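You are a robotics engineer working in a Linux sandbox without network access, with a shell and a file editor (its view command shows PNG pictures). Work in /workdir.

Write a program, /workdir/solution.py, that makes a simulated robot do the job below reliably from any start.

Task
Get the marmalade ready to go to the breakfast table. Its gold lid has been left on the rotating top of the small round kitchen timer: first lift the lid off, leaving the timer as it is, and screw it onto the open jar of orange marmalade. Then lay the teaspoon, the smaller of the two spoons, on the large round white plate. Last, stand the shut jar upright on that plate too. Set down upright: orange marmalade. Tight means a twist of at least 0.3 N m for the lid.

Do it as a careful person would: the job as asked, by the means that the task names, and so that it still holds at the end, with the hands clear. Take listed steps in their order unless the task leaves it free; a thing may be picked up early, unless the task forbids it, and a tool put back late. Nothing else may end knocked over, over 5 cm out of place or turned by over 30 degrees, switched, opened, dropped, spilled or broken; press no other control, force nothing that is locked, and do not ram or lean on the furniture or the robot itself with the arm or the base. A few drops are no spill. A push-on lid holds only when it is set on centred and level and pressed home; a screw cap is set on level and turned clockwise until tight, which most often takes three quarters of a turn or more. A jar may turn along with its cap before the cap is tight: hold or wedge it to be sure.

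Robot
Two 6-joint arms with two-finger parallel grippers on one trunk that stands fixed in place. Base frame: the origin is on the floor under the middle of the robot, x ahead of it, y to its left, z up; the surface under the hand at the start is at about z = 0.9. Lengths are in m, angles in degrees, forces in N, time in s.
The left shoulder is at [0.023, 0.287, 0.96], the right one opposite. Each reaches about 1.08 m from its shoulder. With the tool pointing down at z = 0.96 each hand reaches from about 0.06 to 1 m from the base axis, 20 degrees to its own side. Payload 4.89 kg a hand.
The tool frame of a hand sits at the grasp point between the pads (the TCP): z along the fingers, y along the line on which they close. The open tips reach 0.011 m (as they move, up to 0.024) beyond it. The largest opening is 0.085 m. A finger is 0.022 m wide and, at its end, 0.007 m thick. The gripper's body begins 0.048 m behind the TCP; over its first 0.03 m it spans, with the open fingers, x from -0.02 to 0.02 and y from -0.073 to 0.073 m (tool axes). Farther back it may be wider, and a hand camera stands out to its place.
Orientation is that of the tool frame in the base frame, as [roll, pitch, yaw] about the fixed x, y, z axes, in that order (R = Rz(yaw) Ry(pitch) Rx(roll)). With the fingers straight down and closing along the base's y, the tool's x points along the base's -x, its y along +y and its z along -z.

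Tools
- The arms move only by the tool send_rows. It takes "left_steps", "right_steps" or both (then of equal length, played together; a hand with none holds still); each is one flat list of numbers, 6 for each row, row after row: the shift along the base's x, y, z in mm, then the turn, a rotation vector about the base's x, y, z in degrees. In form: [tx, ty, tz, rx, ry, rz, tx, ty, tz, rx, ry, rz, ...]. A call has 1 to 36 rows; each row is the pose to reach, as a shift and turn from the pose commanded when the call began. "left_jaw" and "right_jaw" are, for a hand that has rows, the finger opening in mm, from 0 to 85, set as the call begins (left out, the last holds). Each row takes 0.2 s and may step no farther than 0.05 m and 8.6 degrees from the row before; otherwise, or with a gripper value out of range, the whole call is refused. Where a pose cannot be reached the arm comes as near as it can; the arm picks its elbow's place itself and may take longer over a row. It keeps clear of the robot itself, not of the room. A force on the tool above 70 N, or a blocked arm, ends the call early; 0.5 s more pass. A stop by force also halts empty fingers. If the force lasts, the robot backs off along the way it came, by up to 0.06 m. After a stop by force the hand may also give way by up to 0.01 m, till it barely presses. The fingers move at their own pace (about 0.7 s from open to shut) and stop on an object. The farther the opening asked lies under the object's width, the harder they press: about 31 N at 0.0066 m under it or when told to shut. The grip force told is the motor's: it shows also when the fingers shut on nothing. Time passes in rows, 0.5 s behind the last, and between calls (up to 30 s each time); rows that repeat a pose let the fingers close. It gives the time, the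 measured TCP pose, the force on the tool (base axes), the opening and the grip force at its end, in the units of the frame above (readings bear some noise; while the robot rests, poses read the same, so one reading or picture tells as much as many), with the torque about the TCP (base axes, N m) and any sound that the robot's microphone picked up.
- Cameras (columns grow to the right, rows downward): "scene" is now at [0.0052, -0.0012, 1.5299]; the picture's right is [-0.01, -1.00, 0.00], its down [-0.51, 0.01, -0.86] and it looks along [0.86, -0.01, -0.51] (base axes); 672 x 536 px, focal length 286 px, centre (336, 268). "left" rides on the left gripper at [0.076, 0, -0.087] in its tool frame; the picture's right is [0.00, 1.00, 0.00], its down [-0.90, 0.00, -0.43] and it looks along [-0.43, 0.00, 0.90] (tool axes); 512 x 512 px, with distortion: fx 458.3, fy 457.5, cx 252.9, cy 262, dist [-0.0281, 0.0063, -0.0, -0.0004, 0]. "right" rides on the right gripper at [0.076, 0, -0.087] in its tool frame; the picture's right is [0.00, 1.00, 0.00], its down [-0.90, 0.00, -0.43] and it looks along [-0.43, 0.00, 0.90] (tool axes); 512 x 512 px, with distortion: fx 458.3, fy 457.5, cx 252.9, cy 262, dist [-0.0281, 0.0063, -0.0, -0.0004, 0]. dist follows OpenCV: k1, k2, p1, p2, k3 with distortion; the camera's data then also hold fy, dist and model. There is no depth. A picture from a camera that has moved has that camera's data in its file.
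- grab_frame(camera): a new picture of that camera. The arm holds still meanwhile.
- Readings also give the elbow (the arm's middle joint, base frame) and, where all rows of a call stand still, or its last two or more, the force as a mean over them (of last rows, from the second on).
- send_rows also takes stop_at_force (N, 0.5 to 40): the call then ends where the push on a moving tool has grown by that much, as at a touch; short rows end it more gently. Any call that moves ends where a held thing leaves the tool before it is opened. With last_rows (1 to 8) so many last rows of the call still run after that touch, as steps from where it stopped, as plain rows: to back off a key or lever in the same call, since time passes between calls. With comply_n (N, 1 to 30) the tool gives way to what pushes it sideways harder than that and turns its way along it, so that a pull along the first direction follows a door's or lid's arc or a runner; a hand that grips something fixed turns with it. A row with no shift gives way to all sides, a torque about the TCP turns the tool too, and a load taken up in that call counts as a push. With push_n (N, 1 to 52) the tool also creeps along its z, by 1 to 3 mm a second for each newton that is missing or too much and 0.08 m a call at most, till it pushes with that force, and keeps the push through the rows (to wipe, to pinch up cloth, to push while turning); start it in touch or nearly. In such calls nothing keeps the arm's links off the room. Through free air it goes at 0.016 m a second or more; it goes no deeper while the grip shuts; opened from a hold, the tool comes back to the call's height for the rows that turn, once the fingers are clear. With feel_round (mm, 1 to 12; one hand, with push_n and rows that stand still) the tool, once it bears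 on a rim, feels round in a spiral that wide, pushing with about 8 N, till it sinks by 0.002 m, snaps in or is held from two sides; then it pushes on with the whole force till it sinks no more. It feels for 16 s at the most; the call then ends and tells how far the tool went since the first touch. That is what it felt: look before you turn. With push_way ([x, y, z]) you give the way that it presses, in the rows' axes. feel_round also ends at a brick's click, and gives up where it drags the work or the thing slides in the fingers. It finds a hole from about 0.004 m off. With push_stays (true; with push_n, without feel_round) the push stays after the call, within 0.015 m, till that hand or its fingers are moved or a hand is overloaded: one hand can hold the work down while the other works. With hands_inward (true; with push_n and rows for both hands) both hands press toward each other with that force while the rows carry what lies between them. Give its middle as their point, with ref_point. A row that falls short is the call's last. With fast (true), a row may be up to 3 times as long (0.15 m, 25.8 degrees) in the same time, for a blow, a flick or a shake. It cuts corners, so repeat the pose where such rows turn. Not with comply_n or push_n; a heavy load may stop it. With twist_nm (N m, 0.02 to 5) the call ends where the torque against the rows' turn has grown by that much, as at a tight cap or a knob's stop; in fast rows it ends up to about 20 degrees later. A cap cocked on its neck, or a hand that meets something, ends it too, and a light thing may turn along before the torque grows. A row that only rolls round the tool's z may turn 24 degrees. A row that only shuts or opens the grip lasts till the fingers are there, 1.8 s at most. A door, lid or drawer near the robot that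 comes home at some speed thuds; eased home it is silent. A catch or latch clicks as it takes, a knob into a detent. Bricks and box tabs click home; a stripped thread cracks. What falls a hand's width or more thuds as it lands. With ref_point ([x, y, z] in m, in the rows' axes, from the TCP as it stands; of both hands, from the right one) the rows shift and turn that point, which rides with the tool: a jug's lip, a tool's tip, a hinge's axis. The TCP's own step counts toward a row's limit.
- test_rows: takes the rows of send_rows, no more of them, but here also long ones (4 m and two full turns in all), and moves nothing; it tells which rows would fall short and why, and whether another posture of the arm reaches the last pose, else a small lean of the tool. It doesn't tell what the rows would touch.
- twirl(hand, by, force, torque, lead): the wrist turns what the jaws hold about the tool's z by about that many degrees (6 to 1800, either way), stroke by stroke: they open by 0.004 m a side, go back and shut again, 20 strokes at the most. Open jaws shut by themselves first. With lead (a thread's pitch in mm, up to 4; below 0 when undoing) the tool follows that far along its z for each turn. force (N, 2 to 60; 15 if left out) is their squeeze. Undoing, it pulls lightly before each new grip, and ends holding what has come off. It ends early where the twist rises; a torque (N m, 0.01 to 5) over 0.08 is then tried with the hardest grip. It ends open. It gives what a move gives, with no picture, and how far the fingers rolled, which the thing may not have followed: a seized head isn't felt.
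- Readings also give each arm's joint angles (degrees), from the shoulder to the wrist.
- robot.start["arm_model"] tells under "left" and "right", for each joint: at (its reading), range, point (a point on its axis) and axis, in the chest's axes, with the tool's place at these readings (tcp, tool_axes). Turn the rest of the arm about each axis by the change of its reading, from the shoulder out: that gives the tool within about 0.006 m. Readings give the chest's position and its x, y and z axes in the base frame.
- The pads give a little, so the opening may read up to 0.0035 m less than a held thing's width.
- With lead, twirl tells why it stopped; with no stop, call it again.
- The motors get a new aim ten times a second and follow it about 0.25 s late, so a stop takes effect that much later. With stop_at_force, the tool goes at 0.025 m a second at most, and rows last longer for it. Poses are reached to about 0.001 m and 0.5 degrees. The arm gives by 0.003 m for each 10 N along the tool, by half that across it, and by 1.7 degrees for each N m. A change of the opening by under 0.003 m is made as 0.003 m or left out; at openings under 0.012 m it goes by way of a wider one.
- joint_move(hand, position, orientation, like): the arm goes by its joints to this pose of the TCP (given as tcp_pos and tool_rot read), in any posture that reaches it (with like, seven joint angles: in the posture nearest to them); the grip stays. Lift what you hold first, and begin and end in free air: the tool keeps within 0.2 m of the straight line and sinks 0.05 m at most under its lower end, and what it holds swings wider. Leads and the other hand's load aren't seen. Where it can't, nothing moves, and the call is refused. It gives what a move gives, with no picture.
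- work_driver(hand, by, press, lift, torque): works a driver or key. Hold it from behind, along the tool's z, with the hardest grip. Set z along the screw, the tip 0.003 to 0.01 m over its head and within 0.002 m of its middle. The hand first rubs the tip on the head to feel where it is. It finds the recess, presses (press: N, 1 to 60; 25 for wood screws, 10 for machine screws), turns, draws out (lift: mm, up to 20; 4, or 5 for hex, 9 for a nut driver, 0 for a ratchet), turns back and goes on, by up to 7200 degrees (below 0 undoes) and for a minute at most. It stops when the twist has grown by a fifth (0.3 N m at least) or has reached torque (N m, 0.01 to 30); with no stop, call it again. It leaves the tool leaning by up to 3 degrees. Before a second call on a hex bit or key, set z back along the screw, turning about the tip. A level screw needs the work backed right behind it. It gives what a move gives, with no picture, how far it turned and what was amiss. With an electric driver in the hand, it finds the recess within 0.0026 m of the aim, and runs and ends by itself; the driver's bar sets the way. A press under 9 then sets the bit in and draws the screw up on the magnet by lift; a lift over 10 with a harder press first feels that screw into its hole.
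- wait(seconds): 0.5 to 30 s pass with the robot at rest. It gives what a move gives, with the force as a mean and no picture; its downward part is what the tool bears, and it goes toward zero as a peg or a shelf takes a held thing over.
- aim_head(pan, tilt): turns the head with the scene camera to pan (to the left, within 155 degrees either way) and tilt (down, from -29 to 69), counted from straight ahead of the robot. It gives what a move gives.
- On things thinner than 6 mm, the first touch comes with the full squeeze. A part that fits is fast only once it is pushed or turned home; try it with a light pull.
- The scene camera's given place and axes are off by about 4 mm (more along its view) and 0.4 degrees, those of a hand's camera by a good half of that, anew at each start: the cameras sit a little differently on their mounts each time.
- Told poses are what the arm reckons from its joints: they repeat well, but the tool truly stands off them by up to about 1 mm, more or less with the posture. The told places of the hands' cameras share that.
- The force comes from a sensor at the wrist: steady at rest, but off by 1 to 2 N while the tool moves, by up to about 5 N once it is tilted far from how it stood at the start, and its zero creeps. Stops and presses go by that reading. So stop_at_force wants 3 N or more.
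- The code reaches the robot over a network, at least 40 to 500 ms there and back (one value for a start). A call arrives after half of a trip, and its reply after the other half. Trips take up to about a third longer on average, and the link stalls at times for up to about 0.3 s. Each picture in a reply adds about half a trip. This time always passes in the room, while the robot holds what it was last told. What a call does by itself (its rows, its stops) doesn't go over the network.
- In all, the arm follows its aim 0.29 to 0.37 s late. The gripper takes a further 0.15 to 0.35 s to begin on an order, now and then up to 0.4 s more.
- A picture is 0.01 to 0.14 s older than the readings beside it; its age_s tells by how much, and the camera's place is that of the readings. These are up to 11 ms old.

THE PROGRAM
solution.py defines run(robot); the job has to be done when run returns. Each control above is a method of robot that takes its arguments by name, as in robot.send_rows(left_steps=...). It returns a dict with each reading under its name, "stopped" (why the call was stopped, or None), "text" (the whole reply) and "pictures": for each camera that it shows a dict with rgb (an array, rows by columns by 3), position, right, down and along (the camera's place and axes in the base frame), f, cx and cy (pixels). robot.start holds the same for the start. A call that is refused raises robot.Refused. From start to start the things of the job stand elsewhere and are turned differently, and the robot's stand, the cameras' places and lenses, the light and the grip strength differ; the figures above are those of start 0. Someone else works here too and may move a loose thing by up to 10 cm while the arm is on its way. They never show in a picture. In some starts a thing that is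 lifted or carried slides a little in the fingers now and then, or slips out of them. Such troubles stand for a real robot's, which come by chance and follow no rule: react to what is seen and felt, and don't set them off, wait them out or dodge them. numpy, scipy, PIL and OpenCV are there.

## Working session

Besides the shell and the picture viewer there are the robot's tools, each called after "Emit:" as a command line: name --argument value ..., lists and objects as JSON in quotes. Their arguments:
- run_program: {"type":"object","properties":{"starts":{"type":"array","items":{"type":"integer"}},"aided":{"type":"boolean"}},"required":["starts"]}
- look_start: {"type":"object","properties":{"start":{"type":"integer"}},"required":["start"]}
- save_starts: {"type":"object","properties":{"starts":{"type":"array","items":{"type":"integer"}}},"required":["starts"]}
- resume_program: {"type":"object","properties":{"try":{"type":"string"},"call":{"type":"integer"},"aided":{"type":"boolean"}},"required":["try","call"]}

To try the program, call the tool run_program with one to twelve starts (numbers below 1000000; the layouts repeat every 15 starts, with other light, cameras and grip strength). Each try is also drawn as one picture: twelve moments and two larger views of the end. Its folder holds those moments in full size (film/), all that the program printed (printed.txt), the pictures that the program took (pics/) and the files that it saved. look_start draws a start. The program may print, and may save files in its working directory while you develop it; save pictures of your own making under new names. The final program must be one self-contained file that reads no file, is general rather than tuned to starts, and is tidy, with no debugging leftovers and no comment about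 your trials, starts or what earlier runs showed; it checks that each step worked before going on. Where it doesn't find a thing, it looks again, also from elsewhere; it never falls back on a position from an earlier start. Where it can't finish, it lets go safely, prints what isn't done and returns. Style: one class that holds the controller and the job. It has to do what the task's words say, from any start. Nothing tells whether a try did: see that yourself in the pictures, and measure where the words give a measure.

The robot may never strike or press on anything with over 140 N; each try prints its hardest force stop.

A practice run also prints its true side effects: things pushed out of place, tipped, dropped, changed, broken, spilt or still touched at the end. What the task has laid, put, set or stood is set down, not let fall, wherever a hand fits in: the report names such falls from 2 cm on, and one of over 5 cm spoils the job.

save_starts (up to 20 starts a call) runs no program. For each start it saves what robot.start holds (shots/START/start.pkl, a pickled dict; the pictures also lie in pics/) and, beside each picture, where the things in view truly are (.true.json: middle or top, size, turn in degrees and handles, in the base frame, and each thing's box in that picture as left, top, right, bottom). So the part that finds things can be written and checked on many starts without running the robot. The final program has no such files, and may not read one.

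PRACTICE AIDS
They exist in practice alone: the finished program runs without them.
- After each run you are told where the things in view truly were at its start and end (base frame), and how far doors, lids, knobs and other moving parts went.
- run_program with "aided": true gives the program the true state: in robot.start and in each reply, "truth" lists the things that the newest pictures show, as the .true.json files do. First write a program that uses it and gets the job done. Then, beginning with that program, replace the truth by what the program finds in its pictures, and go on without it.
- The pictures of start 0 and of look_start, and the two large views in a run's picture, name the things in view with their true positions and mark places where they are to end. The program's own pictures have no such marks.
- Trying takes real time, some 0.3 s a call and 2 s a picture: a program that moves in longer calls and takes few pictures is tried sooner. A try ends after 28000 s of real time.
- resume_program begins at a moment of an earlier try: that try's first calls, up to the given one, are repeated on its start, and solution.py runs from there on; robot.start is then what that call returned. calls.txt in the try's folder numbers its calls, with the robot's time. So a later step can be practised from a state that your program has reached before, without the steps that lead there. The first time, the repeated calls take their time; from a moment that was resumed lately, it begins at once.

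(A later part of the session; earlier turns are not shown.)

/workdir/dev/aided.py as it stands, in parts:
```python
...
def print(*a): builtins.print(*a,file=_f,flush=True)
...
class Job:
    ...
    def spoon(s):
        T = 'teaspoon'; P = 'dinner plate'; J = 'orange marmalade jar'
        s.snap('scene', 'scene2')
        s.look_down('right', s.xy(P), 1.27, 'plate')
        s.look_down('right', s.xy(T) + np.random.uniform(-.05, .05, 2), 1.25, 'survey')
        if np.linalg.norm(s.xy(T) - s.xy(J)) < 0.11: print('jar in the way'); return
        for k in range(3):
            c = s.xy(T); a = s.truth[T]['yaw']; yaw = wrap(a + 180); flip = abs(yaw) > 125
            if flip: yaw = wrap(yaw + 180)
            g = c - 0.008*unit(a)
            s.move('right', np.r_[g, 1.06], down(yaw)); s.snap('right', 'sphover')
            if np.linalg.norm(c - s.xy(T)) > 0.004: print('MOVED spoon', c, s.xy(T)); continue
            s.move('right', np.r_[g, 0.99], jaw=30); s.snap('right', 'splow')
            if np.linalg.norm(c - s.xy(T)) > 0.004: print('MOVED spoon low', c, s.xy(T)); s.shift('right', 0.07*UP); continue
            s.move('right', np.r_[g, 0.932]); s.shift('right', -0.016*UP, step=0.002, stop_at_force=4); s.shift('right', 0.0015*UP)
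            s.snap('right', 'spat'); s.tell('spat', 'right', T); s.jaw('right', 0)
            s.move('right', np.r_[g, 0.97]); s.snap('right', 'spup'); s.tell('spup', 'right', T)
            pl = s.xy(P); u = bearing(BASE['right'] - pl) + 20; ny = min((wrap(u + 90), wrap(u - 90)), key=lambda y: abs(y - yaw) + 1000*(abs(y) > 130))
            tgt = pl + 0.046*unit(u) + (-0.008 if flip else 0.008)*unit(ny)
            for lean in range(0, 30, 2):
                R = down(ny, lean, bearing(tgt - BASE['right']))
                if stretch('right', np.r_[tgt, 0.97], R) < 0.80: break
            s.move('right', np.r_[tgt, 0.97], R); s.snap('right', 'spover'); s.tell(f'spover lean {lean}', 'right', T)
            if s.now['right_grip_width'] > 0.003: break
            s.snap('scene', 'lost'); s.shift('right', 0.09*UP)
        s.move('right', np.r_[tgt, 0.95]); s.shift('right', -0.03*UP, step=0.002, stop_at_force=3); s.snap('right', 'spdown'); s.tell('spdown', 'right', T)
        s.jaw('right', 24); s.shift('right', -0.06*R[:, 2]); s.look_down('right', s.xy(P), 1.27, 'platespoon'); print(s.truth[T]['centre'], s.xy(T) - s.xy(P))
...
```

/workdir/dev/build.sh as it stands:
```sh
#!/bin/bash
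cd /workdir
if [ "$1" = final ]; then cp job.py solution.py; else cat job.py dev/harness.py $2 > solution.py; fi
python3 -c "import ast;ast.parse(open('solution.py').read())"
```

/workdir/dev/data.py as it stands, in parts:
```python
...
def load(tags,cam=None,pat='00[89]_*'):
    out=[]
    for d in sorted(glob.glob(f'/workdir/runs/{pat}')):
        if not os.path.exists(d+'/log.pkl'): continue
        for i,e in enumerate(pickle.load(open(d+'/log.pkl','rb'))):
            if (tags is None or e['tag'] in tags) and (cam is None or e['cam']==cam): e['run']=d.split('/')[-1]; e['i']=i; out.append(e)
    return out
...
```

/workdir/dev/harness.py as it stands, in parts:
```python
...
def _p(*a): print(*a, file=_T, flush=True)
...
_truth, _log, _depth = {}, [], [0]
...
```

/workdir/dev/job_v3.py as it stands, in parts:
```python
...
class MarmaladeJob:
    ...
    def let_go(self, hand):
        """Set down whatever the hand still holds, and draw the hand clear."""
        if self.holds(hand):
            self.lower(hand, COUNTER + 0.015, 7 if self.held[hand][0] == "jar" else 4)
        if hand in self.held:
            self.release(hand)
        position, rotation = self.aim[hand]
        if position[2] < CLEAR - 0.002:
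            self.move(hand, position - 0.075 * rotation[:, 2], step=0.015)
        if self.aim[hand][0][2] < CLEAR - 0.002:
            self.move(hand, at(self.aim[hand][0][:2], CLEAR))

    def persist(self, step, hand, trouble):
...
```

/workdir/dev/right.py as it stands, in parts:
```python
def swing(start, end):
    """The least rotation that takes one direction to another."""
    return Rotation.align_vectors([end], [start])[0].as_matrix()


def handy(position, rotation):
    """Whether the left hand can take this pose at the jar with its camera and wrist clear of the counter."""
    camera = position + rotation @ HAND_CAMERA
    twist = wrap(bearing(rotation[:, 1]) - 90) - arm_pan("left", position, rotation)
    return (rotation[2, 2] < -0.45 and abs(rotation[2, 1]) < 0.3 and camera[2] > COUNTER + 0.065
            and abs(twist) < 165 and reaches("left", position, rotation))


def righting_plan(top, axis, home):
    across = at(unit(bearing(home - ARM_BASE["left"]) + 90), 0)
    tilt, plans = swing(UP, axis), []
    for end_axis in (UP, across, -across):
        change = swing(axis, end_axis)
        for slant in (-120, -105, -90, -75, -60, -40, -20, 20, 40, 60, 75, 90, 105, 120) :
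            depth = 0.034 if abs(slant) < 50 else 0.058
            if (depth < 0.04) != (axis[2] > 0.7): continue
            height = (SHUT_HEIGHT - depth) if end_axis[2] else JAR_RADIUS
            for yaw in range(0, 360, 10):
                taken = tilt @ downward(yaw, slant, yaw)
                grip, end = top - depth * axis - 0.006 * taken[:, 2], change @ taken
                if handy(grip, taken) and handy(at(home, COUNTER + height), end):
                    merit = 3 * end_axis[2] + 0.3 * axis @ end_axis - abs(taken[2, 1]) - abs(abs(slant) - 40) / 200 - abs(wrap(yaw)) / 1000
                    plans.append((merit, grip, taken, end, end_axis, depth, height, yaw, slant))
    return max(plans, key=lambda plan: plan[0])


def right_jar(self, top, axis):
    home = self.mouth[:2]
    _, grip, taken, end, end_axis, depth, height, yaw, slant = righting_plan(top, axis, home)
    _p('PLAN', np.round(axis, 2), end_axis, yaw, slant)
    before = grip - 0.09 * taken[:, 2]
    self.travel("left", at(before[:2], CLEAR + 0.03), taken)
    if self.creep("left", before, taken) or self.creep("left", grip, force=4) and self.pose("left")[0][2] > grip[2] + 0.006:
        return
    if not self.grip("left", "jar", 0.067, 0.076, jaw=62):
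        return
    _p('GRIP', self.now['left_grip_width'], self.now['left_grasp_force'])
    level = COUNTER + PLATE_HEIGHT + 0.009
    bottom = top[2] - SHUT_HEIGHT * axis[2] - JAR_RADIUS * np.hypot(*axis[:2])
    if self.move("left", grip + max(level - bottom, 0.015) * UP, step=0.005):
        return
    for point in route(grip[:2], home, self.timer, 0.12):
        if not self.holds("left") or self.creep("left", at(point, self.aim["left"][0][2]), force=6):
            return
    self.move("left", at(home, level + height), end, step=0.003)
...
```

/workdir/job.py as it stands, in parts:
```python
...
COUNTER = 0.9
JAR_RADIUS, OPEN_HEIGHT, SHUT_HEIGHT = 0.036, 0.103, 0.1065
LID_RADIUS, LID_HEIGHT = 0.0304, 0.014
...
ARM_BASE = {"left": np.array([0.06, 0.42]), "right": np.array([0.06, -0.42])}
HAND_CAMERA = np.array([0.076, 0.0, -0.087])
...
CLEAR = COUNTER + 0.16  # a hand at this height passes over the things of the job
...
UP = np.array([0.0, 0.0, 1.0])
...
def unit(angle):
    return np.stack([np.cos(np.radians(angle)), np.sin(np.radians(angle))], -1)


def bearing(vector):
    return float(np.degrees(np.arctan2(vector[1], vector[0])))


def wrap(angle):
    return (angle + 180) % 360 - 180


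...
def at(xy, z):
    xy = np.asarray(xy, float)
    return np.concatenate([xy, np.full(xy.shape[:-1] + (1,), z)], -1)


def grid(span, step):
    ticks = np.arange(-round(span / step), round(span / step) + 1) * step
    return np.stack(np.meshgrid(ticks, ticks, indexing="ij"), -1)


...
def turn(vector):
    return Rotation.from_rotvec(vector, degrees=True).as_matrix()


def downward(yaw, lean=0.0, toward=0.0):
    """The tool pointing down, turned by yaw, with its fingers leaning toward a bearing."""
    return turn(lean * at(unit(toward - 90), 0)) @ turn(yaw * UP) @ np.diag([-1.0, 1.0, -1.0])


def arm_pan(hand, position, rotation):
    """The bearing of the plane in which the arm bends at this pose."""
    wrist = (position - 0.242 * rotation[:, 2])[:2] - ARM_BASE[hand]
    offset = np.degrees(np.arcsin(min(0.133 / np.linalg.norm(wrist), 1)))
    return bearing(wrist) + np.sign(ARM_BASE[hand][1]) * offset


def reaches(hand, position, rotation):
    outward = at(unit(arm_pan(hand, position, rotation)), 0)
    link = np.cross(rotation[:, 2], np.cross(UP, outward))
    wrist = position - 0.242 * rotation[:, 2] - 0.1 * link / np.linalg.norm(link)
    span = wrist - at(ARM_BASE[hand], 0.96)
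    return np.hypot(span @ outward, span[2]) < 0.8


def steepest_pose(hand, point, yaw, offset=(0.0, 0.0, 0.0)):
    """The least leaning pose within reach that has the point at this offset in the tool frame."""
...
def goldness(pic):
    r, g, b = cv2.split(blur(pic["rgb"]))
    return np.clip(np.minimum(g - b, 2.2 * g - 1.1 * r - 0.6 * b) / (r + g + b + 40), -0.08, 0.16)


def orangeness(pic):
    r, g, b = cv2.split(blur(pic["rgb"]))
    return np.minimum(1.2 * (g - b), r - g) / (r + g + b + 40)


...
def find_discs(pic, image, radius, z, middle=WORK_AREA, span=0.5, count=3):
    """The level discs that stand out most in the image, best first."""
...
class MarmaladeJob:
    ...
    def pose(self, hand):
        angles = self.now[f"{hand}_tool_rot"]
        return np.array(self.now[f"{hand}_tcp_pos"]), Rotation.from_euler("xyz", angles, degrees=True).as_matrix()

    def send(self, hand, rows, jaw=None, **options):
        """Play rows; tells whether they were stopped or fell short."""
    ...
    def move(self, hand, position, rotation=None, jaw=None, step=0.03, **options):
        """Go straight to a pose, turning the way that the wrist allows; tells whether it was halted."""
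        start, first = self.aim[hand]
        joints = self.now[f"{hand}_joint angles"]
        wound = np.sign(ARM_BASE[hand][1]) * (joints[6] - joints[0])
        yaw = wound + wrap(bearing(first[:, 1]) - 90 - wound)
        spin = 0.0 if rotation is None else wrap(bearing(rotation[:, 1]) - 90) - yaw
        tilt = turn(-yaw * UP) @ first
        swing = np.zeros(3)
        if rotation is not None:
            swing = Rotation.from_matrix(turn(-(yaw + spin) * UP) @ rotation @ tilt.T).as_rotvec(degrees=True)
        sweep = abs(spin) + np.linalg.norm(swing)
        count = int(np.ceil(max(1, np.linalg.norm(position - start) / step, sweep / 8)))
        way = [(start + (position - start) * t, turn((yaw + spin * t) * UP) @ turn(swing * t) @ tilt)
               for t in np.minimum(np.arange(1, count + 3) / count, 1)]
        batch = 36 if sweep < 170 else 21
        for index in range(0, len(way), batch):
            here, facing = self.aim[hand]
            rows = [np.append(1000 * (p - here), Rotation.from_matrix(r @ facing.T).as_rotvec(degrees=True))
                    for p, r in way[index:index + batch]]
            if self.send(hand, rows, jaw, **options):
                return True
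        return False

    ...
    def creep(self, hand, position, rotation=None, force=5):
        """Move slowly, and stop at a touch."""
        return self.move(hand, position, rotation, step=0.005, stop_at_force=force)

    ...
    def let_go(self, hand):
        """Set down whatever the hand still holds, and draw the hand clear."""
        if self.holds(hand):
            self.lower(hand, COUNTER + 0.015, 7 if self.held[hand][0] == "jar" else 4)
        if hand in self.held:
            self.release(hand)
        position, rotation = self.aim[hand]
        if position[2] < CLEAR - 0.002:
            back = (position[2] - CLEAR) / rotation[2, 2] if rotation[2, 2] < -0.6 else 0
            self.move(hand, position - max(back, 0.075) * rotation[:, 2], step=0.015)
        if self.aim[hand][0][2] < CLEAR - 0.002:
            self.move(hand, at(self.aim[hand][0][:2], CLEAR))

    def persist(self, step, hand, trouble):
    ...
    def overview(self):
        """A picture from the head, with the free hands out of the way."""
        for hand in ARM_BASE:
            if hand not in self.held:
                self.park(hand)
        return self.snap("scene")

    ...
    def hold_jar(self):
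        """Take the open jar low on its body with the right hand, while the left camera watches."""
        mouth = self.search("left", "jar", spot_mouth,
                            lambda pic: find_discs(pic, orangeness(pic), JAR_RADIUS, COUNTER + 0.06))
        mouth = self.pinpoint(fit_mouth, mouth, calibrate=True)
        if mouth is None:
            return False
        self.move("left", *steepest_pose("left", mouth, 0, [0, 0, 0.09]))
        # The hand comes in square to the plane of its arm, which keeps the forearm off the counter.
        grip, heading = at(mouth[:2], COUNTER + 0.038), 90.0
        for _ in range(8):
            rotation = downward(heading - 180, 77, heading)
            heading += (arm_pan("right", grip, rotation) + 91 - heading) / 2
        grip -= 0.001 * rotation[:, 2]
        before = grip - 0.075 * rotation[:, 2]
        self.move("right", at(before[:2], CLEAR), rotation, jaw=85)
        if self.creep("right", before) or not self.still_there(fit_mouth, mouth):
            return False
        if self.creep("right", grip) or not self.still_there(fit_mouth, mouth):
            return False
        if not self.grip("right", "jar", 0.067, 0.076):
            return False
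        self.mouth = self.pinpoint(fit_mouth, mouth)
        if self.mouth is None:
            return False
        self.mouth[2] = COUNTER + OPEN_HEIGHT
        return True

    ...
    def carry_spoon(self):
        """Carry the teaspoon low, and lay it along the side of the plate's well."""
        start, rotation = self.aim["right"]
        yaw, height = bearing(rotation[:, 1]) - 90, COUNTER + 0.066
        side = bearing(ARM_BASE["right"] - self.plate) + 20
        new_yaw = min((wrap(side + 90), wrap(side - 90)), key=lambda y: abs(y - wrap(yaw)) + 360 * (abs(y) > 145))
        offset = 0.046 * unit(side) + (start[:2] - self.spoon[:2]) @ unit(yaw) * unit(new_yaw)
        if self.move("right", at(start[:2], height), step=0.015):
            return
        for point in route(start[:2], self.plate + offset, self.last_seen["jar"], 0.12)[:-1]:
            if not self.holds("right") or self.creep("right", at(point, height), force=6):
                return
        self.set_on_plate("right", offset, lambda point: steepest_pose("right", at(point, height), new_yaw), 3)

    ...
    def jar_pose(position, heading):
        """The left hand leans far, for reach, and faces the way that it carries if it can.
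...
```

```bash
cd /workdir; grep -E "DROPPED|PLAN|RIGHTED|STOP|short|GRIP" runs/023_start53/trace.txt | cut -c1-200
```

```text
DROPPED 0.11 (array([0.80703118, 0.053     , 1.01492363]), array([0.1473113 , 0.        , 0.98909018])) 8
PLAN [0.15 0.   0.99] [0. 0. 1.] 0 40
GRIP 0.0717 34.8
    #29 t357.7 left {'stop_at_force': 7} tcp [0.5854, 0.0289, 0.977] w 0.0717 F [1.5, -2.5, -3.4] Mz 0.2 STOP stopped in row 18 (left hand): TOUCH 
RIGHTED (array([0.589, 0.029, 1.007]), array([0., 0., 1.])) 0
DROPPED 0.15 (array([0.55001363, 0.02056335, 0.936     ]), array([-0.99805258, -0.06237829,  0.        ])) 90
PLAN [-1.   -0.06  0.  ] [0. 0. 1.] 0 -60
GRIP 0.0707 31.6
    #64 t449.2 left {'stop_at_force': 7} tcp [0.5846, 0.0288, 0.9519] w 0.0707 F [-0.7, 1.5, -2.9] Mz 0.17 STOP stopped in row 19 (left hand): TOUCH 
    #66 t451.8 left {} tcp [0.6081, 0.0294, 0.9651] w 0.0853 F [-0.7, 1.4, 0.3] Mz 0.15  ['left hand out of reach, approached as far as the arm can: row 3 (row 3: joint 3 at its end (1 is at the shoul
    #67 t452.8 left {} tcp [0.6057, 0.0305, 0.9765] w 0.0853 F [-0.5, 1.6, -0.1] Mz 0.17  ['left hand out of reach, approached as far as the arm can: row 1 (row 1: joint 3 at its end (1 is at the shou
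RIGHTED (array([0.578, 0.029, 1.007]), array([0., 0., 1.])) 0
DROPPED 0.12 (array([0.578, 0.029, 1.007]), array([0., 0., 1.])) 0
DROPPED 0.14 (array([0.578, 0.029, 1.007]), array([0., 0., 1.])) 0
DROPPED 0.07 (array([0.578, 0.029, 1.007]), array([0., 0., 1.])) 0
```

```bash
cd /workdir; sed -n '/#64 /,/DROPPED 0.12/p' runs/023_start53/trace.txt | cut -c1-260 | head -20; sed -n 195,204p runs/023_start53/calls.txt
```

```text
    #64 t449.2 left {'stop_at_force': 7} tcp [0.5846, 0.0288, 0.9519] w 0.0707 F [-0.7, 1.5, -2.9] Mz 0.17 STOP stopped in row 19 (left hand): TOUCH 
    #65 t450.5 left {'left_jaw': 85} tcp [0.5845, 0.0287, 0.9519] w 0.0853 F [-0.4, 1.3, 0.2] Mz 0.17  
    #66 t451.8 left {} tcp [0.6081, 0.0294, 0.9651] w 0.0853 F [-0.7, 1.4, 0.3] Mz 0.15  ['left hand out of reach, approached as far as the arm can: row 3 (row 3: joint 3 at its end (1 is at the shoulder); short by 0.01 m and 0.0 degrees)']
    #67 t452.8 left {} tcp [0.6057, 0.0305, 0.9765] w 0.0853 F [-0.5, 1.6, -0.1] Mz 0.17  ['left hand out of reach, approached as far as the arm can: row 1 (row 1: joint 3 at its end (1 is at the shoulder); short by 0.013 m and 0.0 degrees)']
      truth orange marmalade jar [8.15, -8.788, -59.996] yaw -79.0 tilt 86
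RIGHTED (array([0.578, 0.029, 1.007]), array([0., 0., 1.])) 0
0.02 #77 pic19 still_there -> False
#77 pic19 pick_jar -> False
0.02 #79 pic20 still_there -> False
#79 pic20 pick_jar -> False
0.02 #81 pic21 still_there -> False
#81 pic21 pick_jar -> False
0.02 #83 pic22 still_there -> False
#83 pic22 pick_jar -> False
    #86 t490.9 left {'left_jaw': 85} tcp [0.7297, 0.0647, 1.073] w 0.0853 F [1.0, -2.6, -0.5] Mz 0.21  
DROPPED 0.12 (array([0.578, 0.029, 1.007]), array([0., 0., 1.])) 0
195 444.9 s send_rows
196 449.2 s send_rows
197 450.5 s send_rows
198 451.8 s send_rows
199 452.8 s send_rows
200 457.6 s send_rows
201 457.7 s grab_frame
202 461.8 s send_rows
203 461.9 s grab_frame
204 464.9 s send_rows
```

View /workdir/runs/023_start53/film.png

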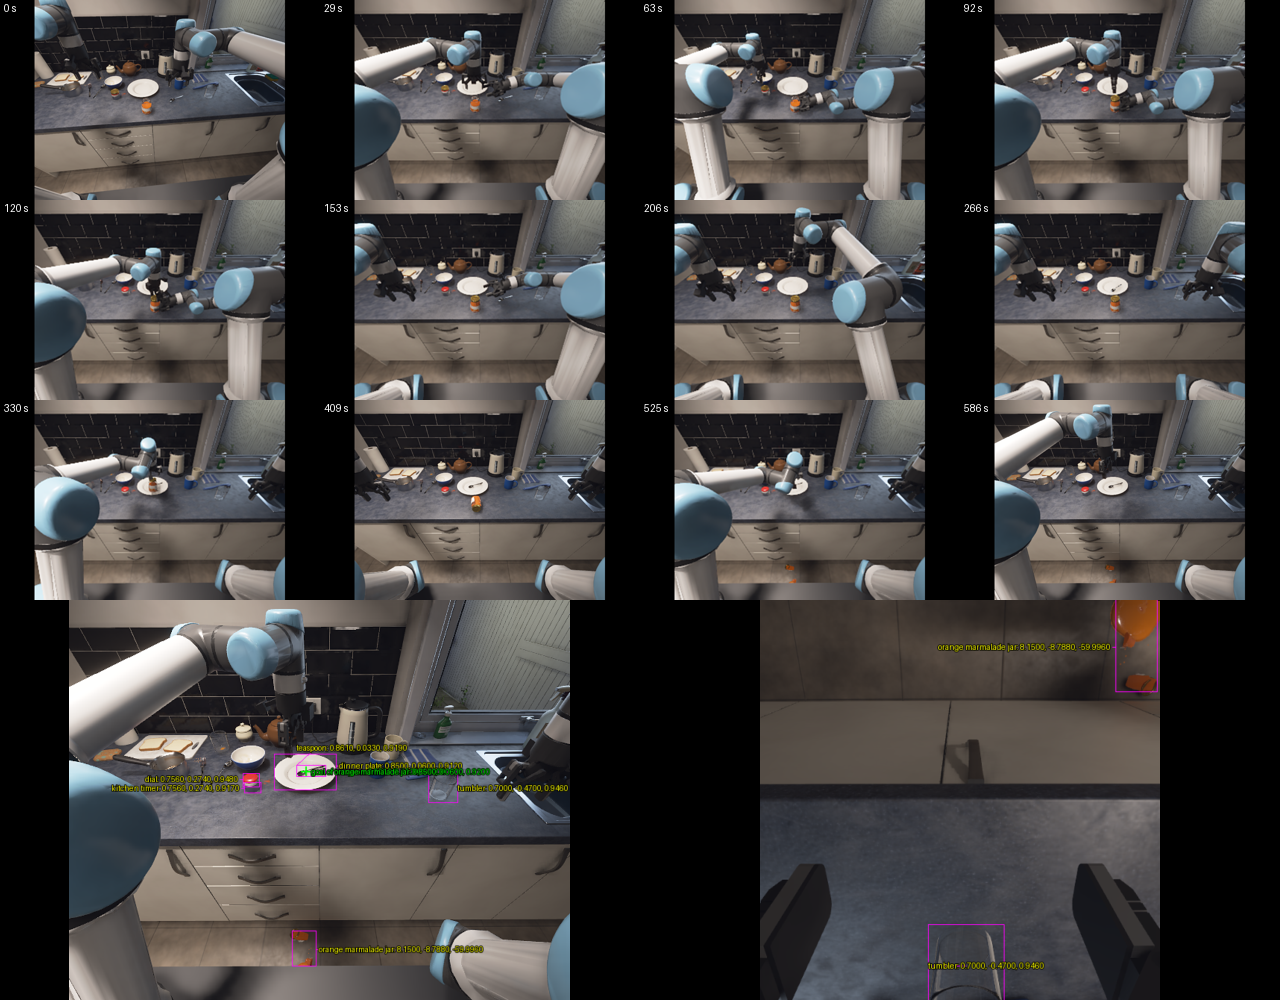

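```bash
cd /workdir; python3 - <<'E'
s=open('job.py').read()
s=s.replace('''            back = (position[2] - CLEAR) / rotation[2, 2] if rotation[2, 2] < -0.6 else 0
            self.move(hand, position - max(back, 0.075) * rotation[:, 2], step=0.015)
        if self.aim[hand][0][2] < CLEAR - 0.002:
            self.move(hand, at(self.aim[hand][0][:2], CLEAR))
''','''            self.move(hand, position - 0.075 * rotation[:, 2], step=0.015)
        if self.aim[hand][0][2] < CLEAR - 0.002:
            self.move(hand, *steepest_pose(hand, at(self.aim[hand][0][:2], CLEAR), yaw_of(rotation)))
''')
s=s.replace('''def arm_pan(''','''def yaw_of(rotation):
    return wrap(bearing(rotation[:, 1]) - 90)


def arm_pan(''')
s=s.replace('''wrap(bearing(first[:, 1]) - 90 - wound)''','''wrap(yaw_of(first) - wound)''')
s=s.replace('''wrap(bearing(rotation[:, 1]) - 90) - yaw''','''yaw_of(rotation) - yaw''')
s=s.replace('''yaw, height = bearing(rotation[:, 1]) - 90, COUNTER + 0.066''','''yaw, height = yaw_of(rotation), COUNTER + 0.066''')
s=s.replace('''abs(y - wrap(yaw))''','''abs(y - yaw)''')
open('job.py','w').write(s)
s=open('dev/right.py').read()
a=s.index('def swing'); b=s.index('    before = grip')
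s=s[:a]+'''def handy(position, rotation):
    """Whether the left hand can come to this pose at the jar, and leave it, clear of the counter."""
    over = at((position - 0.09 * rotation[:, 2])[:2], CLEAR + 0.03)
    return (rotation[2, 2] < -0.45 and abs(rotation[2, 1]) < 0.3
            and (position + rotation @ HAND_CAMERA)[2] > COUNTER + 0.065
            and abs(yaw_of(rotation) - arm_pan("left", position, rotation)) < 160
            and reaches("left", position, rotation) and reaches("left", over, rotation))


def righting_plan(top, axis, home):
    tilt = Rotation.align_vectors([axis], [UP])[0].as_matrix()
    depth, slants = (0.034, (40, 25, -25, -40)) if axis[2] > 0.7 else (0.058, (-60, -75, 90, -90, 105, -105, 120, -120))
    inward = at(unit(bearing(ARM_BASE["left"] - home)), 0)
    plans = []
    for slant, yaw in product(slants, range(0, 360, 10)):
        taken = tilt @ downward(yaw, slant, yaw)
        grip = top - depth * axis - 0.006 * taken[:, 2]
        if not handy(grip, taken): continue
        for (change, height), spin in product(((tilt.T, SHUT_HEIGHT - depth), (np.eye(3), JAR_RADIUS)), range(-135, 136, 45)):
            change = turn(spin * UP) @ change
            if handy(at(home, COUNTER + height), change @ taken):
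                merit = change @ axis @ (5 * UP + inward) - abs(taken[2, 1]) - abs(abs(slant) - 40) / 200 - abs(spin) / 500 - abs(yaw_of(taken)) / 1000
                plans.append((merit, grip, taken, change @ taken, np.round(change @ axis, 2), spin, height, yaw, slant))
    return max(plans, key=lambda plan: plan[0])

from itertools import product
def right_jar(self, top, axis):
    home = self.mouth[:2]
    _, grip, taken, end, end_axis, spin, height, yaw, slant = righting_plan(top, axis, home)
    _p('PLAN', np.round(axis, 2), end_axis, yaw, slant, spin)
'''+s[b:]
open('dev/right.py','w').write(s)
E
cat > dev/e_plan.py <<'E'
import sys,time; sys.path.insert(0,'/workdir')
from job import *
src=open('/workdir/dev/right.py').read()
exec(src[:src.index('def right_jar')])
for home in ([.48,0.0],[.6,-.05],[.55,.08]):
  for name,c,tilt in (('counter',[.6,-.05,.936],90),('plate',[.87,-.02,.941],90),('farplate',[.96,.0,.941],90),('slope',[.8,-.02,.965],24),('farslope',[.9,-.02,.965],24)):
    out=[]
    for b in range(-150,181,30):
        a=turn(tilt*at(unit(b+90),0))@UP
        try:
            p=righting_plan(np.array(c)+.055*a,a,np.array(home)); out.append(f"{'U' if p[4][2]>.9 else 'L'}{p[8]}/{p[5]}")
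        except ValueError: out.append('--')
    print(home,name,' '.join(out))
E
time python3 dev/e_plan.py
```

```text
[0.48, 0.0] counter U-60/0 U-60/0 U-60/0 L-75/-135 L90/135 L-75/135 U-60/0 U-60/0 U-60/-45 U-60/-45 U-60/45 U-60/45
[0.48, 0.0] plate U-60/0 -- L-105/-135 L-120/-135 L105/135 L-120/135 L105/90 -- U-60/0 U-60/-45 U-60/45 U-60/45
[0.48, 0.0] farplate -- -- -- L-120/-135 L120/135 L120/90 -- -- -- U-60/-45 U-60/45 U-60/45
[0.48, 0.0] slope U25/0 U-40/0 U40/0 U40/0 U40/0 U40/0 U40/0 U40/0 U25/0 U25/0 U25/0 U25/0
[0.48, 0.0] farslope U25/0 U40/0 U40/0 -- -- -- U40/0 U40/0 U25/0 U25/0 U25/0 U25/0
[0.6, -0.05] counter U-60/45 U-60/0 U-60/0 L-75/-135 L90/135 L-75/135 U-60/0 U-60/0 U-60/-45 U-60/-90 U-60/-90 U-60/45
[0.6, -0.05] plate U-60/45 -- L-105/-90 L-105/-135 L105/135 L105/90 L105/90 -- U-60/-45 U-60/-90 U-60/-90 U-60/45
[0.6, -0.05] farplate -- -- -- L120/-90 L120/-135 L120/90 -- -- -- U-60/-90 U-60/-90 U-60/45
[0.6, -0.05] slope U25/0 U-40/0 U40/0 U40/0 U40/0 U40/0 U40/0 U40/0 U25/0 U25/0 U25/0 U25/0
[0.6, -0.05] farslope U25/0 U40/0 U40/0 -- -- -- U40/0 U40/0 U25/0 U25/0 U25/0 U25/0
[0.55, 0.08] counter U-60/0 U-60/0 U-60/0 L-75/-135 L90/135 L90/135 U-60/0 U-60/0 U-60/0 U-60/-45 U-60/-90 U-60/45
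[0.55, 0.08] plate U-60/0 -- L-105/-135 L-120/-135 L105/135 L120/135 L105/90 -- U-60/0 U-60/-45 U-60/-90 U-60/45
[0.55, 0.08] farplate -- -- -- L-120/-135 L120/135 L120/90 -- -- -- U-60/-45 U-60/-90 U-60/45
[0.55, 0.08] slope U25/0 U-40/0 U40/0 U40/0 U40/0 U40/0 U40/0 U40/0 U25/0 U25/0 U25/0 U25/0
[0.55, 0.08] farslope U25/0 U40/0 U40/0 -- -- -- U40/0 U40/0 U25/0 U25/0 U25/0 U25/0
real	0m3.961s
user	0m4.066s
sys	0m0.056s
```

```bash
cd /workdir; sed -i 's/abs(rotation\[2, 1\]) < 0.3/abs(rotation[2, 1]) < 0.4/; s/(40, 25, -25, -40)/(40, 50, 25, -40)/' dev/right.py; python3 dev/e_plan.py | sed -n 6,10p; (echo "RS=[0.105,0.155,0.12,0.14,0.07,0.165]"; cat dev/right.py) > /tmp/x.py; dev/build.sh dev /tmp/x.py
```

```text
[0.6, -0.05] counter U-60/45 U-60/0 U-60/0 L-75/-135 L90/135 U-60/-45 U-60/0 U-60/0 U-60/-45 U-60/-90 U-60/-90 U-60/45
[0.6, -0.05] plate U-60/45 U-60/0 L90/-135 L-105/-135 L105/135 L105/90 L105/90 U-60/0 U-60/-45 U-60/-90 U-60/-90 U-60/45
[0.6, -0.05] farplate U-60/0 -- L120/-90 L120/-90 L120/135 L120/90 L120/45 -- U-60/-45 U-60/-90 U-60/-90 U-60/45
[0.6, -0.05] slope U25/0 U-40/0 U40/0 U40/0 U40/0 U40/0 U40/0 U40/0 U25/0 U25/0 U25/0 U25/0
[0.6, -0.05] farslope U25/0 U40/0 U50/0 U50/0 U50/0 U50/0 U50/0 U40/0 U25/0 U25/0 U25/0 U25/0
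```

Emit:
resume_program --try "015_start47" --call 115 --aided true

```text
start 47: the program ran to its end; ended at 957 s after 240 calls; force stops 0; side effects: none; picture: runs/024_start47/film.png
truly, at the start (base frame, m): orange marmalade jar middle [0.576, -0.028, 0.951], turned -76.0 degrees; teaspoon middle [0.632, -0.275, 0.907], turned -179.0 degrees; dinner plate middle [0.85, 0.01, 0.912], turned -90.0 degrees; kitchen timer middle [0.709, 0.227, 0.917], turned 62.0 degrees; lid middle [0.709, 0.227, 0.964], turned 62.0 degrees; dial middle [0.709, 0.227, 0.948], turned to 0.0 degrees (shut 0.0, open 355.0); tumbler middle [0.7, -0.52, 0.946], turned -90.0 degrees; mug middle [0.84, -0.32, 0.947], turned -125.0 degrees
truly, at the end (base frame, m): orange marmalade jar middle [0.582, -0.027, 0.951], turned -15.0 degrees; teaspoon middle [0.846, -0.001, 0.913], turned 103.0 degrees; dinner plate middle [0.852, 0.01, 0.912], turned -90.0 degrees; kitchen timer middle [0.709, 0.227, 0.917], turned 62.0 degrees; lid middle [0.582, -0.027, 1.0], turned -140.0 degrees; dial middle [0.709, 0.227, 0.948], turned to 0.0 degrees (shut 0.0, open 355.0); tumbler middle [0.7, -0.52, 0.946], turned -90.0 degrees
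truly, parts that move: dial turns from 0 (shut) to 355 (open) degrees: 0 at the start, 0 to 0 on the way, 0 at the end; kettle lid turns from 0 (shut) to 82 (open) degrees: -0 at the start, -0 to -0 on the way, -0 at the end; kettle switch turns from 0 (shut) to 14 (open) degrees: 0 at the start, 0 to 0 on the way, 0 at the end; cutlery drawer slides from 0 (shut) to 400 (open) mm: 0 at the start, 0 to 0 on the way, 0 at the end; utensil drawer slides from 0 (shut) to 400 (open) mm: 0 at the start, 0 to 0 on the way, 0 at the end
```

```bash
cd /workdir; grep -E "DROPPED|PLAN|RIGHTED|STOP|short|GRIP" runs/024_start47/trace.txt | cut -c1-200
```

```text
DROPPED 0.105 (array([0.80924157, 0.00344203, 1.01318845]), array([0.46308093, 0.0631474 , 0.8840636 ])) 27
PLAN [0.46 0.06 0.88] [0. 0. 1.] 10 40 0
GRIP 0.0717 20.3
    #30 t351.5 left {'stop_at_force': 7} tcp [0.5764, -0.028, 0.9771] w 0.0717 F [0.9, -1.5, -2.9] Mz 0.08 STOP stopped in row 19 (left hand): TOUCH 
RIGHTED (array([ 0.581, -0.028,  1.007]), array([0., 0., 1.])) 0
DROPPED 0.155 (array([ 0.57471003, -0.09707185,  0.936     ]), array([-0.89856752, -0.4388353 ,  0.        ])) 90
PLAN [-0.9  -0.44  0.  ] [ 0. -0.  1.] 30 -60 45
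GRIP 0.071 18.6
    #66 t458.5 left {'stop_at_force': 7} tcp [0.5754, -0.0279, 0.9517] w 0.0707 F [0.7, -2.0, -3.4] Mz -0.16 STOP stopped in row 18 (left hand): TOUCH 
RIGHTED (array([ 0.574, -0.033,  1.007]), array([0., 0., 1.])) 0
DROPPED 0.12 (array([ 0.75400993, -0.00185572,  1.02792526]), array([0.14427624, 0.02061089, 0.98932278])) 9
PLAN [0.14 0.02 0.99] [ 0. -0.  1.] 10 40 0
GRIP 0.0717 19.6
    #103 t565.3 left {'stop_at_force': 7} tcp [0.5763, -0.0278, 0.9771] w 0.0717 F [-0.6, -1.4, -2.7] Mz 0.1 STOP stopped in row 18 (left hand): TOUCH 
RIGHTED (array([ 0.58 , -0.027,  1.007]), array([0., 0., 1.])) 0
DROPPED 0.14 (array([ 0.57800607, -0.01929141,  0.936     ]), array([-0.99913307, -0.04163054,  0.        ])) 90
PLAN [-1.   -0.04  0.  ] [-0. -0.  1.] 0 -60 45
GRIP 0.071 18.7
    #139 t670.8 left {'stop_at_force': 7} tcp [0.5763, -0.0284, 0.9526] w 0.071 F [0.6, -0.5, -2.6] Mz -0.07 STOP stopped in row 18 (left hand): TOUCH 
RIGHTED (array([ 0.572, -0.032,  1.007]), array([0., 0., 1.])) 0
DROPPED 0.07 (array([0.786     , 0.0208542 , 1.02399848]), array([ 0.        , -0.02082881,  0.99978306])) 1
PLAN [ 0.   -0.02  1.  ] [0. 0. 1.] 0 40 0
GRIP 0.0707 17.7
    #174 t769.9 left {'stop_at_force': 6} tcp [0.7229, 0.0075, 1.012] w 0.0621 F [-0.2, -1.8, 0.1] Mz 0.09 STOP stopped in row 13 (left hand): the held thing left the tool 
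RIGHTED (array([0.80572509, 0.01214502, 1.01496083]), array([0.10358385, 0.02071677, 0.99440495])) 5
PLAN [0.1  0.02 0.99] [-0.  0.  1.] 10 40 0
GRIP 0.0717 19.8
    #193 t828.0 left {'stop_at_force': 7} tcp [0.5764, -0.0283, 0.9821] w 0.0717 F [-0.1, -2.1, -2.9] Mz 0.12 STOP stopped in row 16 (left hand): TOUCH 
RIGHTED (array([ 0.582, -0.028,  1.007]), array([0., 0., 1.])) 0
DROPPED 0.165 (array([0.681, 0.002, 1.007]), array([0., 0., 1.])) 0
PLAN [0. 0. 1.] [0. 0. 1.] 0 40 0
GRIP 0.0694 20.8
    #229 t931.0 left {'stop_at_force': 7} tcp [0.5758, -0.0277, 0.9818] w 0.0691 F [0.1, -1.8, -3.1] Mz 0.12 STOP stopped in row 16 (left hand): TOUCH 
RIGHTED (array([ 0.582, -0.027,  1.007]), array([0., 0., 1.])) 0
```

```bash
cd /workdir; cat > dev/x5.py <<'E'
def _main(robot):
    job = MarmaladeJob(robot)
    job.overview()
    c = np.array(_truth['orange marmalade jar']['centre'])
    for heading in (12, 0):
        grip, rotation = job.jar_pose(at(c[:2], 1.0065 - 0.034), heading)
        grip = grip - 0.005 * at(rotation[:2, 2], 0)
        job.move("left", grip + 0.1 * UP, rotation, jaw=85)
        job.creep("left", grip, force=4)
        out = []
        for jaw in (67, 65, 64, 63, 62, 61, 58, 50, 0):
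            job.send("left", [np.zeros(6)], jaw)
            a = job.now['left_grasp_force']
            job.send("left", [np.zeros(6)] * 5)
            out.append((jaw, job.now['left_grip_width'], a, job.now['left_grasp_force']))
            job.send("left", [np.zeros(6)], 85)
        _p('TEST', out)
        job.move("left", grip + 0.1 * UP)
E
dev/build.sh dev dev/x5.py
```

```text
(no output)
```

Emit:
resume_program --try "015_start47" --call 115 --aided true

```text
start 47: the program ran to its end; ended at 392 s after 63 calls; force stops 0; side effects: none; picture: runs/025_start47/film.png
truly, at the start (base frame, m): orange marmalade jar middle [0.576, -0.028, 0.951], turned -76.0 degrees; teaspoon middle [0.632, -0.275, 0.907], turned -179.0 degrees; dinner plate middle [0.85, 0.01, 0.912], turned -90.0 degrees; kitchen timer middle [0.709, 0.227, 0.917], turned 62.0 degrees; lid middle [0.709, 0.227, 0.964], turned 62.0 degrees; dial middle [0.709, 0.227, 0.948], turned to 0.0 degrees (shut 0.0, open 355.0); tumbler middle [0.7, -0.52, 0.946], turned -90.0 degrees; mug middle [0.84, -0.32, 0.947], turned -125.0 degrees
truly, at the end (base frame, m): orange marmalade jar middle [0.576, -0.028, 0.951], turned -76.0 degrees; dinner plate middle [0.85, 0.01, 0.912], turned -90.0 degrees; kitchen timer middle [0.709, 0.227, 0.917], turned 62.0 degrees; lid middle [0.576, -0.028, 1.0], turned 160.0 degrees; dial middle [0.709, 0.227, 0.948], turned to 0.0 degrees (shut 0.0, open 355.0); tumbler middle [0.7, -0.52, 0.946], turned -90.0 degrees; cutlery drawer middle [0.709, 0.2, 0.754], slid to 0.0 (shut 0.0, open 0.4); mug middle [0.84, -0.32, 0.947], turned -125.0 degrees
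truly, parts that move: dial turns from 0 (shut) to 355 (open) degrees: 0 at the start, 0 to 0 on the way, 0 at the end; kettle lid turns from 0 (shut) to 82 (open) degrees: -0 at the start, -0 to -0 on the way, -0 at the end; kettle switch turns from 0 (shut) to 14 (open) degrees: 0 at the start, 0 to 0 on the way, 0 at the end; cutlery drawer slides from 0 (shut) to 400 (open) mm: 0 at the start, 0 to 0 on the way, 0 at the end
```

Emit:
resume_program --try "015_start53" --call 132 --aided true

```text
start 53: the program ran to its end; ended at 385 s after 63 calls; force stops 0; side effects: none; picture: runs/026_start53/film.png
truly, at the start (base frame, m): orange marmalade jar middle [0.585, 0.029, 0.951], turned -118.0 degrees; teaspoon middle [0.697, -0.206, 0.907], turned 119.0 degrees; dinner plate middle [0.85, 0.06, 0.912], turned -90.0 degrees; kitchen timer middle [0.756, 0.274, 0.917], turned 95.0 degrees; lid middle [0.756, 0.274, 0.964], turned 95.0 degrees; dial middle [0.756, 0.274, 0.948], turned to 0.0 degrees (shut 0.0, open 355.0); mug middle [0.84, -0.27, 0.947], turned -125.0 degrees; tumbler middle [0.7, -0.47, 0.946], turned -90.0 degrees
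truly, at the end (base frame, m): orange marmalade jar middle [0.585, 0.029, 0.951], turned -118.0 degrees; dinner plate middle [0.85, 0.06, 0.912], turned -90.0 degrees; kitchen timer middle [0.756, 0.274, 0.917], turned 95.0 degrees; lid middle [0.585, 0.029, 1.0], turned -166.0 degrees; dial middle [0.756, 0.274, 0.948], turned to 0.0 degrees (shut 0.0, open 355.0); tumbler middle [0.7, -0.47, 0.946], turned -90.0 degrees; cutlery drawer middle [0.709, 0.25, 0.754], slid to 0.0 (shut 0.0, open 0.4); mug middle [0.84, -0.27, 0.947], turned -125.0 degrees
truly, parts that move: dial turns from 0 (shut) to 355 (open) degrees: 0 at the start, 0 to 0 on the way, 0 at the end; kettle lid turns from 0 (shut) to 82 (open) degrees: -0 at the start, -0 to -0 on the way, -0 at the end; kettle switch turns from 0 (shut) to 14 (open) degrees: 0 at the start, 0 to 0 on the way, 0 at the end; cutlery drawer slides from 0 (shut) to 400 (open) mm: 0 at the start, 0 to 0 on the way, 0 at the end
```

```bash
cd /workdir; grep -h TEST runs/025_*/trace.txt runs/026_*/trace.txt
```

```text
TEST [(67, 0.0717, 21.2, 20.7), (65, 0.0717, 20.8, 21.4), (64, 0.0717, 20.6, 21.0), (63, 0.0717, 16.8, 17.4), (62, 0.0717, 19.3, 19.4), (61, 0.0717, 20.8, 20.6), (58, 0.0717, 20.7, 21.1), (50, 0.0717, 20.8, 21.1), (0, 0.0717, 20.7, 20.8)]
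TEST [(67, 0.0691, 3.9, 3.7), (65, 0.0691, 20.6, 20.6), (64, 0.0691, 20.4, 20.8), (63, 0.0691, 21.2, 20.5), (62, 0.0691, 20.6, 20.6), (61, 0.0691, 21.0, 20.8), (58, 0.0691, 20.7, 20.5), (50, 0.0691, 21.3, 21.0), (0, 0.0691, 20.1, 20.7)]
TEST [(67, 0.0704, 19.9, 20.1), (65, 0.0704, 23.0, 23.1), (64, 0.0704, 31.3, 30.3), (63, 0.0704, 38.1, 38.4), (62, 0.0704, 31.0, 31.5), (61, 0.0704, 34.9, 35.1), (58, 0.0704, 38.8, 39.3), (50, 0.0704, 38.8, 38.6), (0, 0.0704, 38.6, 38.3)]
TEST [(67, 0.0717, 19.3, 19.9), (65, 0.0717, 31.0, 30.6), (64, 0.0717, 38.3, 38.9), (63, 0.0717, 31.2, 31.2), (62, 0.0717, 35.3, 34.8), (61, 0.0717, 38.8, 38.8), (58, 0.0717, 38.7, 38.6), (50, 0.0717, 39.2, 39.3), (0, 0.0717, 38.3, 38.4)]
```

```bash
cd /workdir; sed -i 's/jaw=62/jaw=61/' job.py dev/right.py; cat > dev/fitjar.py <<'E'
from scipy import optimize

def project(pic, points):
    """The columns and rows at which the picture shows these points."""
    axes = np.float32([pic["right"], pic["down"], pic["along"]])
    x, y, depth = np.moveaxis(np.float32(points - pic["position"]) @ axes.T, -1, 0)
    x, y = x / np.maximum(depth, 1e-3), y / np.maximum(depth, 1e-3)
    k1, k2, p1, p2, k3 = np.float32(pic.get("dist", np.zeros(5)))
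    r = np.minimum(x * x + y * y, 2)
    k = 1 + r * (k1 + r * (k2 + r * k3))
    column = pic["cx"] + pic["f"] * (x * k + 2 * p1 * x * y + p2 * (r + 2 * x * x))
    row = pic["cy"] + pic.get("fy", pic["f"]) * (y * k + 2 * p2 * x * y + p1 * (r + 2 * y * y))
    return np.float32(np.stack([column, row], -1))


def fit_jar(pics, place):
    """Fit the shut jar's gold lid and orange body to pictures; gives its top, its axis and a score."""
    def part(*rings):
        return np.vstack([at(radius * unit(np.arange(0, 360, 15)), z) for radius, z in rings])

    lid = part((LID_RADIUS - 0.0009, 0.052), (LID_RADIUS, 0.039))
    body = part((0.026, 0.039), (BR, SH), (BR, -0.05))
    evidence = [(np.clip((goldness(pic) - GT) / 0.04, -1, 1),
                 np.clip((orangeness(pic) - np.maximum(goldness(pic), 0) - OT) / 0.04, -NEG, 1)) for pic in pics]

    def misfit(pose):
        middle, tilt, score = pose[:3], turn(at(pose[3:], 0) * 1000), 0
        for pic, (gold, orange) in zip(pics, evidence):
            ray = middle - pic["position"]
            layers = [(lid, 1), (body, 2)]
            canvas = np.zeros(gold.shape, np.uint8)
            for points, colour in layers if ray @ tilt[:, 2] > 0 else layers[::-1]:
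                hull = cv2.convexHull(project(pic, middle + points @ tilt.T))
                cv2.fillConvexPoly(canvas, np.int32(16 * hull), colour, shift=4)
            score += (gold[canvas == 1].sum() + orange[canvas == 2].sum()) / pic["f"] ** 2
        return -score * 0.37 ** 2 / len(pics) / (np.pi * LID_RADIUS ** 2)

    starts = [np.append(at(place, COUNTER + 0.055), tilt / 1000) for tilt in grid(90, 22.5).reshape(-1, 2)
              if np.linalg.norm(tilt) < 105]
    fits = [optimize.minimize(misfit, start, method="Nelder-Mead",
                              options={"initial_simplex": start + 0.012 * np.eye(6, 5), "xatol": 3e-4, "fatol": 1})
            for start in sorted(starts, key=misfit)[:3]]
    best = min(fits, key=lambda fit: fit.fun)
    axis = turn(at(best.x[3:], 0) * 1000)[:, 2]
    return best.x[:3] + SHUT_HEIGHT / 2 * axis, axis, -best.fun
BR, SH, GT, OT, NEG = 0.034, 0.025, 0.06, 0.06, 0.15
E
cat > dev/e_fj.py <<'E'
import sys,time,glob,pickle; sys.path.insert(0,'/workdir'); sys.path.insert(0,'/workdir/dev')
from job import *
import job
from multiprocessing import Pool
if not hasattr(job,'fit_jar'): exec(open('/workdir/dev/fitjar.py').read())
for a in sys.argv[2:]: exec(a)
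def sets(pat):
    out=[]
    for d in sorted(sum((glob.glob('/workdir/runs/'+p) for p in pat.split(',')),[])):
        try: L=pickle.load(open(d+'/log.pkl','rb'))
        except Exception: continue
        V=[e for e in L if e['tag'].startswith(('look<views','look<_main'))]
        for i in range(0,len(V)-2,3):
            T=V[i+2]['truth']; c,l=np.array(T['orange marmalade jar']['centre']),np.array(T['lid']['centre'])
            if c[2]<0: continue
            a=(l-c)/np.linalg.norm(l-c)
            if T['lid'].get('tilt',0)==0: a=UP
            for e in V[i:i+3]: e['pic']['position']=np.array(e['pic']['position'])
            out.append((d[-11:],i//3,[e['pic'] for e in V[i:i+3]],l+.007*a,a))
    return out
S=sets(sys.argv[1])
def one(k):
    d,i,pics,top,a=S[k]; t=time.time()
    p=find_discs(pics[0],orangeness(pics[0]),JAR_RADIUS,COUNTER+.055,top[:2],.14)[0]
    t1,a1,s1=fit_jar(pics[:1],p)
    t3,a3,s3=fit_jar(pics,(t1-.053*a1)[:2])
    ang=lambda u,v: np.degrees(np.arccos(np.clip(u@v,-1,1)))
    return f"{d} {i:2d} tilt {ang(a,UP):3.0f} z{top[2]:.3f} | 1v {np.round(1000*(t1-top))} {ang(a1,a):4.1f} s{s1:.2f} | 3v {np.round(1000*(t3-top),1)} {ang(a3,a):4.1f} s{s3:.2f} {time.time()-t:.1f}s"
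if __name__=='__main__':
    with Pool(4) as P:
        for r in P.map(one,range(len(S))): print(r)
E
nproc; OMP_NUM_THREADS=1 python3 dev/e_fj.py '01[678]_*,02[234]_*'
```

```text
2
016_start47  0 tilt  90 z0.936 | 1v [ 95.   4. -11.] 124.6 s1.88 | 3v [106.9   3.7 -26.6] 131.7 s1.70 1.3s
017_start47  0 tilt   0 z1.007 | 1v [  3.  -5. -11.]  8.6 s1.67 | 3v [-0.1 -2.   3.6]  2.4 s1.45 1.0s
018_start47  0 tilt  10 z1.025 | 1v [ 6. -5. -8.]  2.2 s1.83 | 3v [ 2.  -2.   1.7]  4.7 s1.72 1.0s
022_start47  0 tilt   9 z1.029 | 1v [ 7. -3. -8.]  2.1 s1.92 | 3v [ 1.7 -0.6  3.8]  6.5 s1.81 1.0s
022_start47  1 tilt   0 z1.007 | 1v [  4.  -4. -11.]  8.3 s1.71 | 3v [ 0.3 -1.7  4.1]  1.9 s1.42 1.1s
022_start47  2 tilt  90 z0.936 | 1v [ 79.  43. -13.] 117.5 s1.53 | 3v [4.5 3.1 3.4] 12.3 s1.83 1.2s
022_start47  3 tilt  90 z0.936 | 1v [74. 49. -9.] 116.2 s1.50 | 3v [5.  0.7 3.5] 12.8 s1.88 1.0s
022_start47  4 tilt   0 z1.007 | 1v [  5.  -5. -11.]  7.8 s1.69 | 3v [ 1.2 -1.5  5.5]  6.9 s1.45 0.9s
022_start47  5 tilt  90 z0.942 | 1v [ -29.  -18. -111.] 62.5 s0.72 | 3v [  4.    0.6 -14.7] 21.4 s0.79 1.0s
022_start47  6 tilt  90 z0.941 | 1v [ -24.  -31. -123.] 65.0 s0.52 | 3v [  3.    0.6 -13.8] 22.0 s0.73 0.9s
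022_start47  7 tilt  90 z0.941 | 1v [-43. -20. -90.] 65.6 s0.57 | 3v [-0.8 -0.  -5.8] 16.9 s0.67 1.1s
022_start47  8 tilt  90 z0.941 | 1v [ -17.  -20. -117.] 60.0 s0.56 | 3v [  4.3   1.3 -14.8] 21.9 s0.69 1.0s
023_start53  0 tilt   8 z1.015 | 1v [  4.  -4. -10.]  1.1 s1.70 | 3v [ 0.3 -0.8 -2. ]  0.4 s1.62 1.1s
023_start53  1 tilt   0 z1.007 | 1v [ 2. -4. -9.]  1.1 s1.62 | 3v [-0.1 -1.7 -1. ]  3.5 s1.43 1.0s
023_start53  2 tilt  90 z0.936 | 1v [  5.  -6. -14.] 13.5 s1.59 | 3v [0.  0.2 0.4]  3.0 s1.45 1.4s
024_start47  0 tilt  28 z1.013 | 1v [ 6. -4. -6.]  1.8 s1.74 | 3v [ 1.9 -0.4  2.1]  2.9 s1.48 1.0s
024_start47  1 tilt   0 z1.007 | 1v [  4.  -5. -11.]  7.6 s1.65 | 3v [-0.1 -1.3  4.7]  1.6 s1.38 0.9s
024_start47  2 tilt  90 z0.936 | 1v [ 79.  38. -10.] 115.8 s1.36 | 3v [3.6 1.9 3.3] 10.9 s1.67 1.1s
024_start47  3 tilt   0 z1.007 | 1v [  4.  -4. -10.]  5.1 s1.70 | 3v [0.3 0.8 3.8]  9.5 s1.32 1.0s
024_start47  4 tilt   8 z1.028 | 1v [ 6. -3. -7.]  3.6 s1.77 | 3v [ 1.6 -0.9  3.5]  5.7 s1.68 1.1s
024_start47  5 tilt   0 z1.007 | 1v [  4.  -5. -11.]  7.6 s1.66 | 3v [1.3 0.3 4. ]  9.0 s1.31 1.0s
024_start47  6 tilt  90 z0.936 | 1v [96. -2. -4.] 125.1 s1.89 | 3v [ 3.9 -1.6 -0.9] 10.0 s1.72 1.3s
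024_start47  7 tilt   0 z1.007 | 1v [  4.  -4. -10.]  6.9 s1.69 | 3v [ 0.4 -1.8  3.8]  0.3 s1.41 1.0s
024_start47  8 tilt   1 z1.024 | 1v [  7.  -5. -13.]  8.7 s1.75 | 3v [ 1.1 -1.7  2.8]  4.5 s1.51 1.2s
024_start47  9 tilt   6 z1.015 | 1v [ 10.  -7. -19.] 12.5 s1.56 | 3v [ 1.3 -0.8  2.4]  3.6 s1.43 1.0s
024_start47 10 tilt   0 z1.007 | 1v [  5.  -5. -12.]  8.3 s1.60 | 3v [ 0.8 -0.2  3.7]  4.9 s1.37 0.5s
024_start47 11 tilt   0 z1.007 | 1v [  5.  -5. -12.]  6.8 s1.56 | 3v [ 0.4 -1.6  3.1]  2.1 s1.37 0.8s
024_start47 12 tilt   0 z1.007 | 1v [  4.  -6. -11.]  7.8 s1.65 | 3v [-0.2 -1.6  4.6]  4.8 s1.36 0.4s
```

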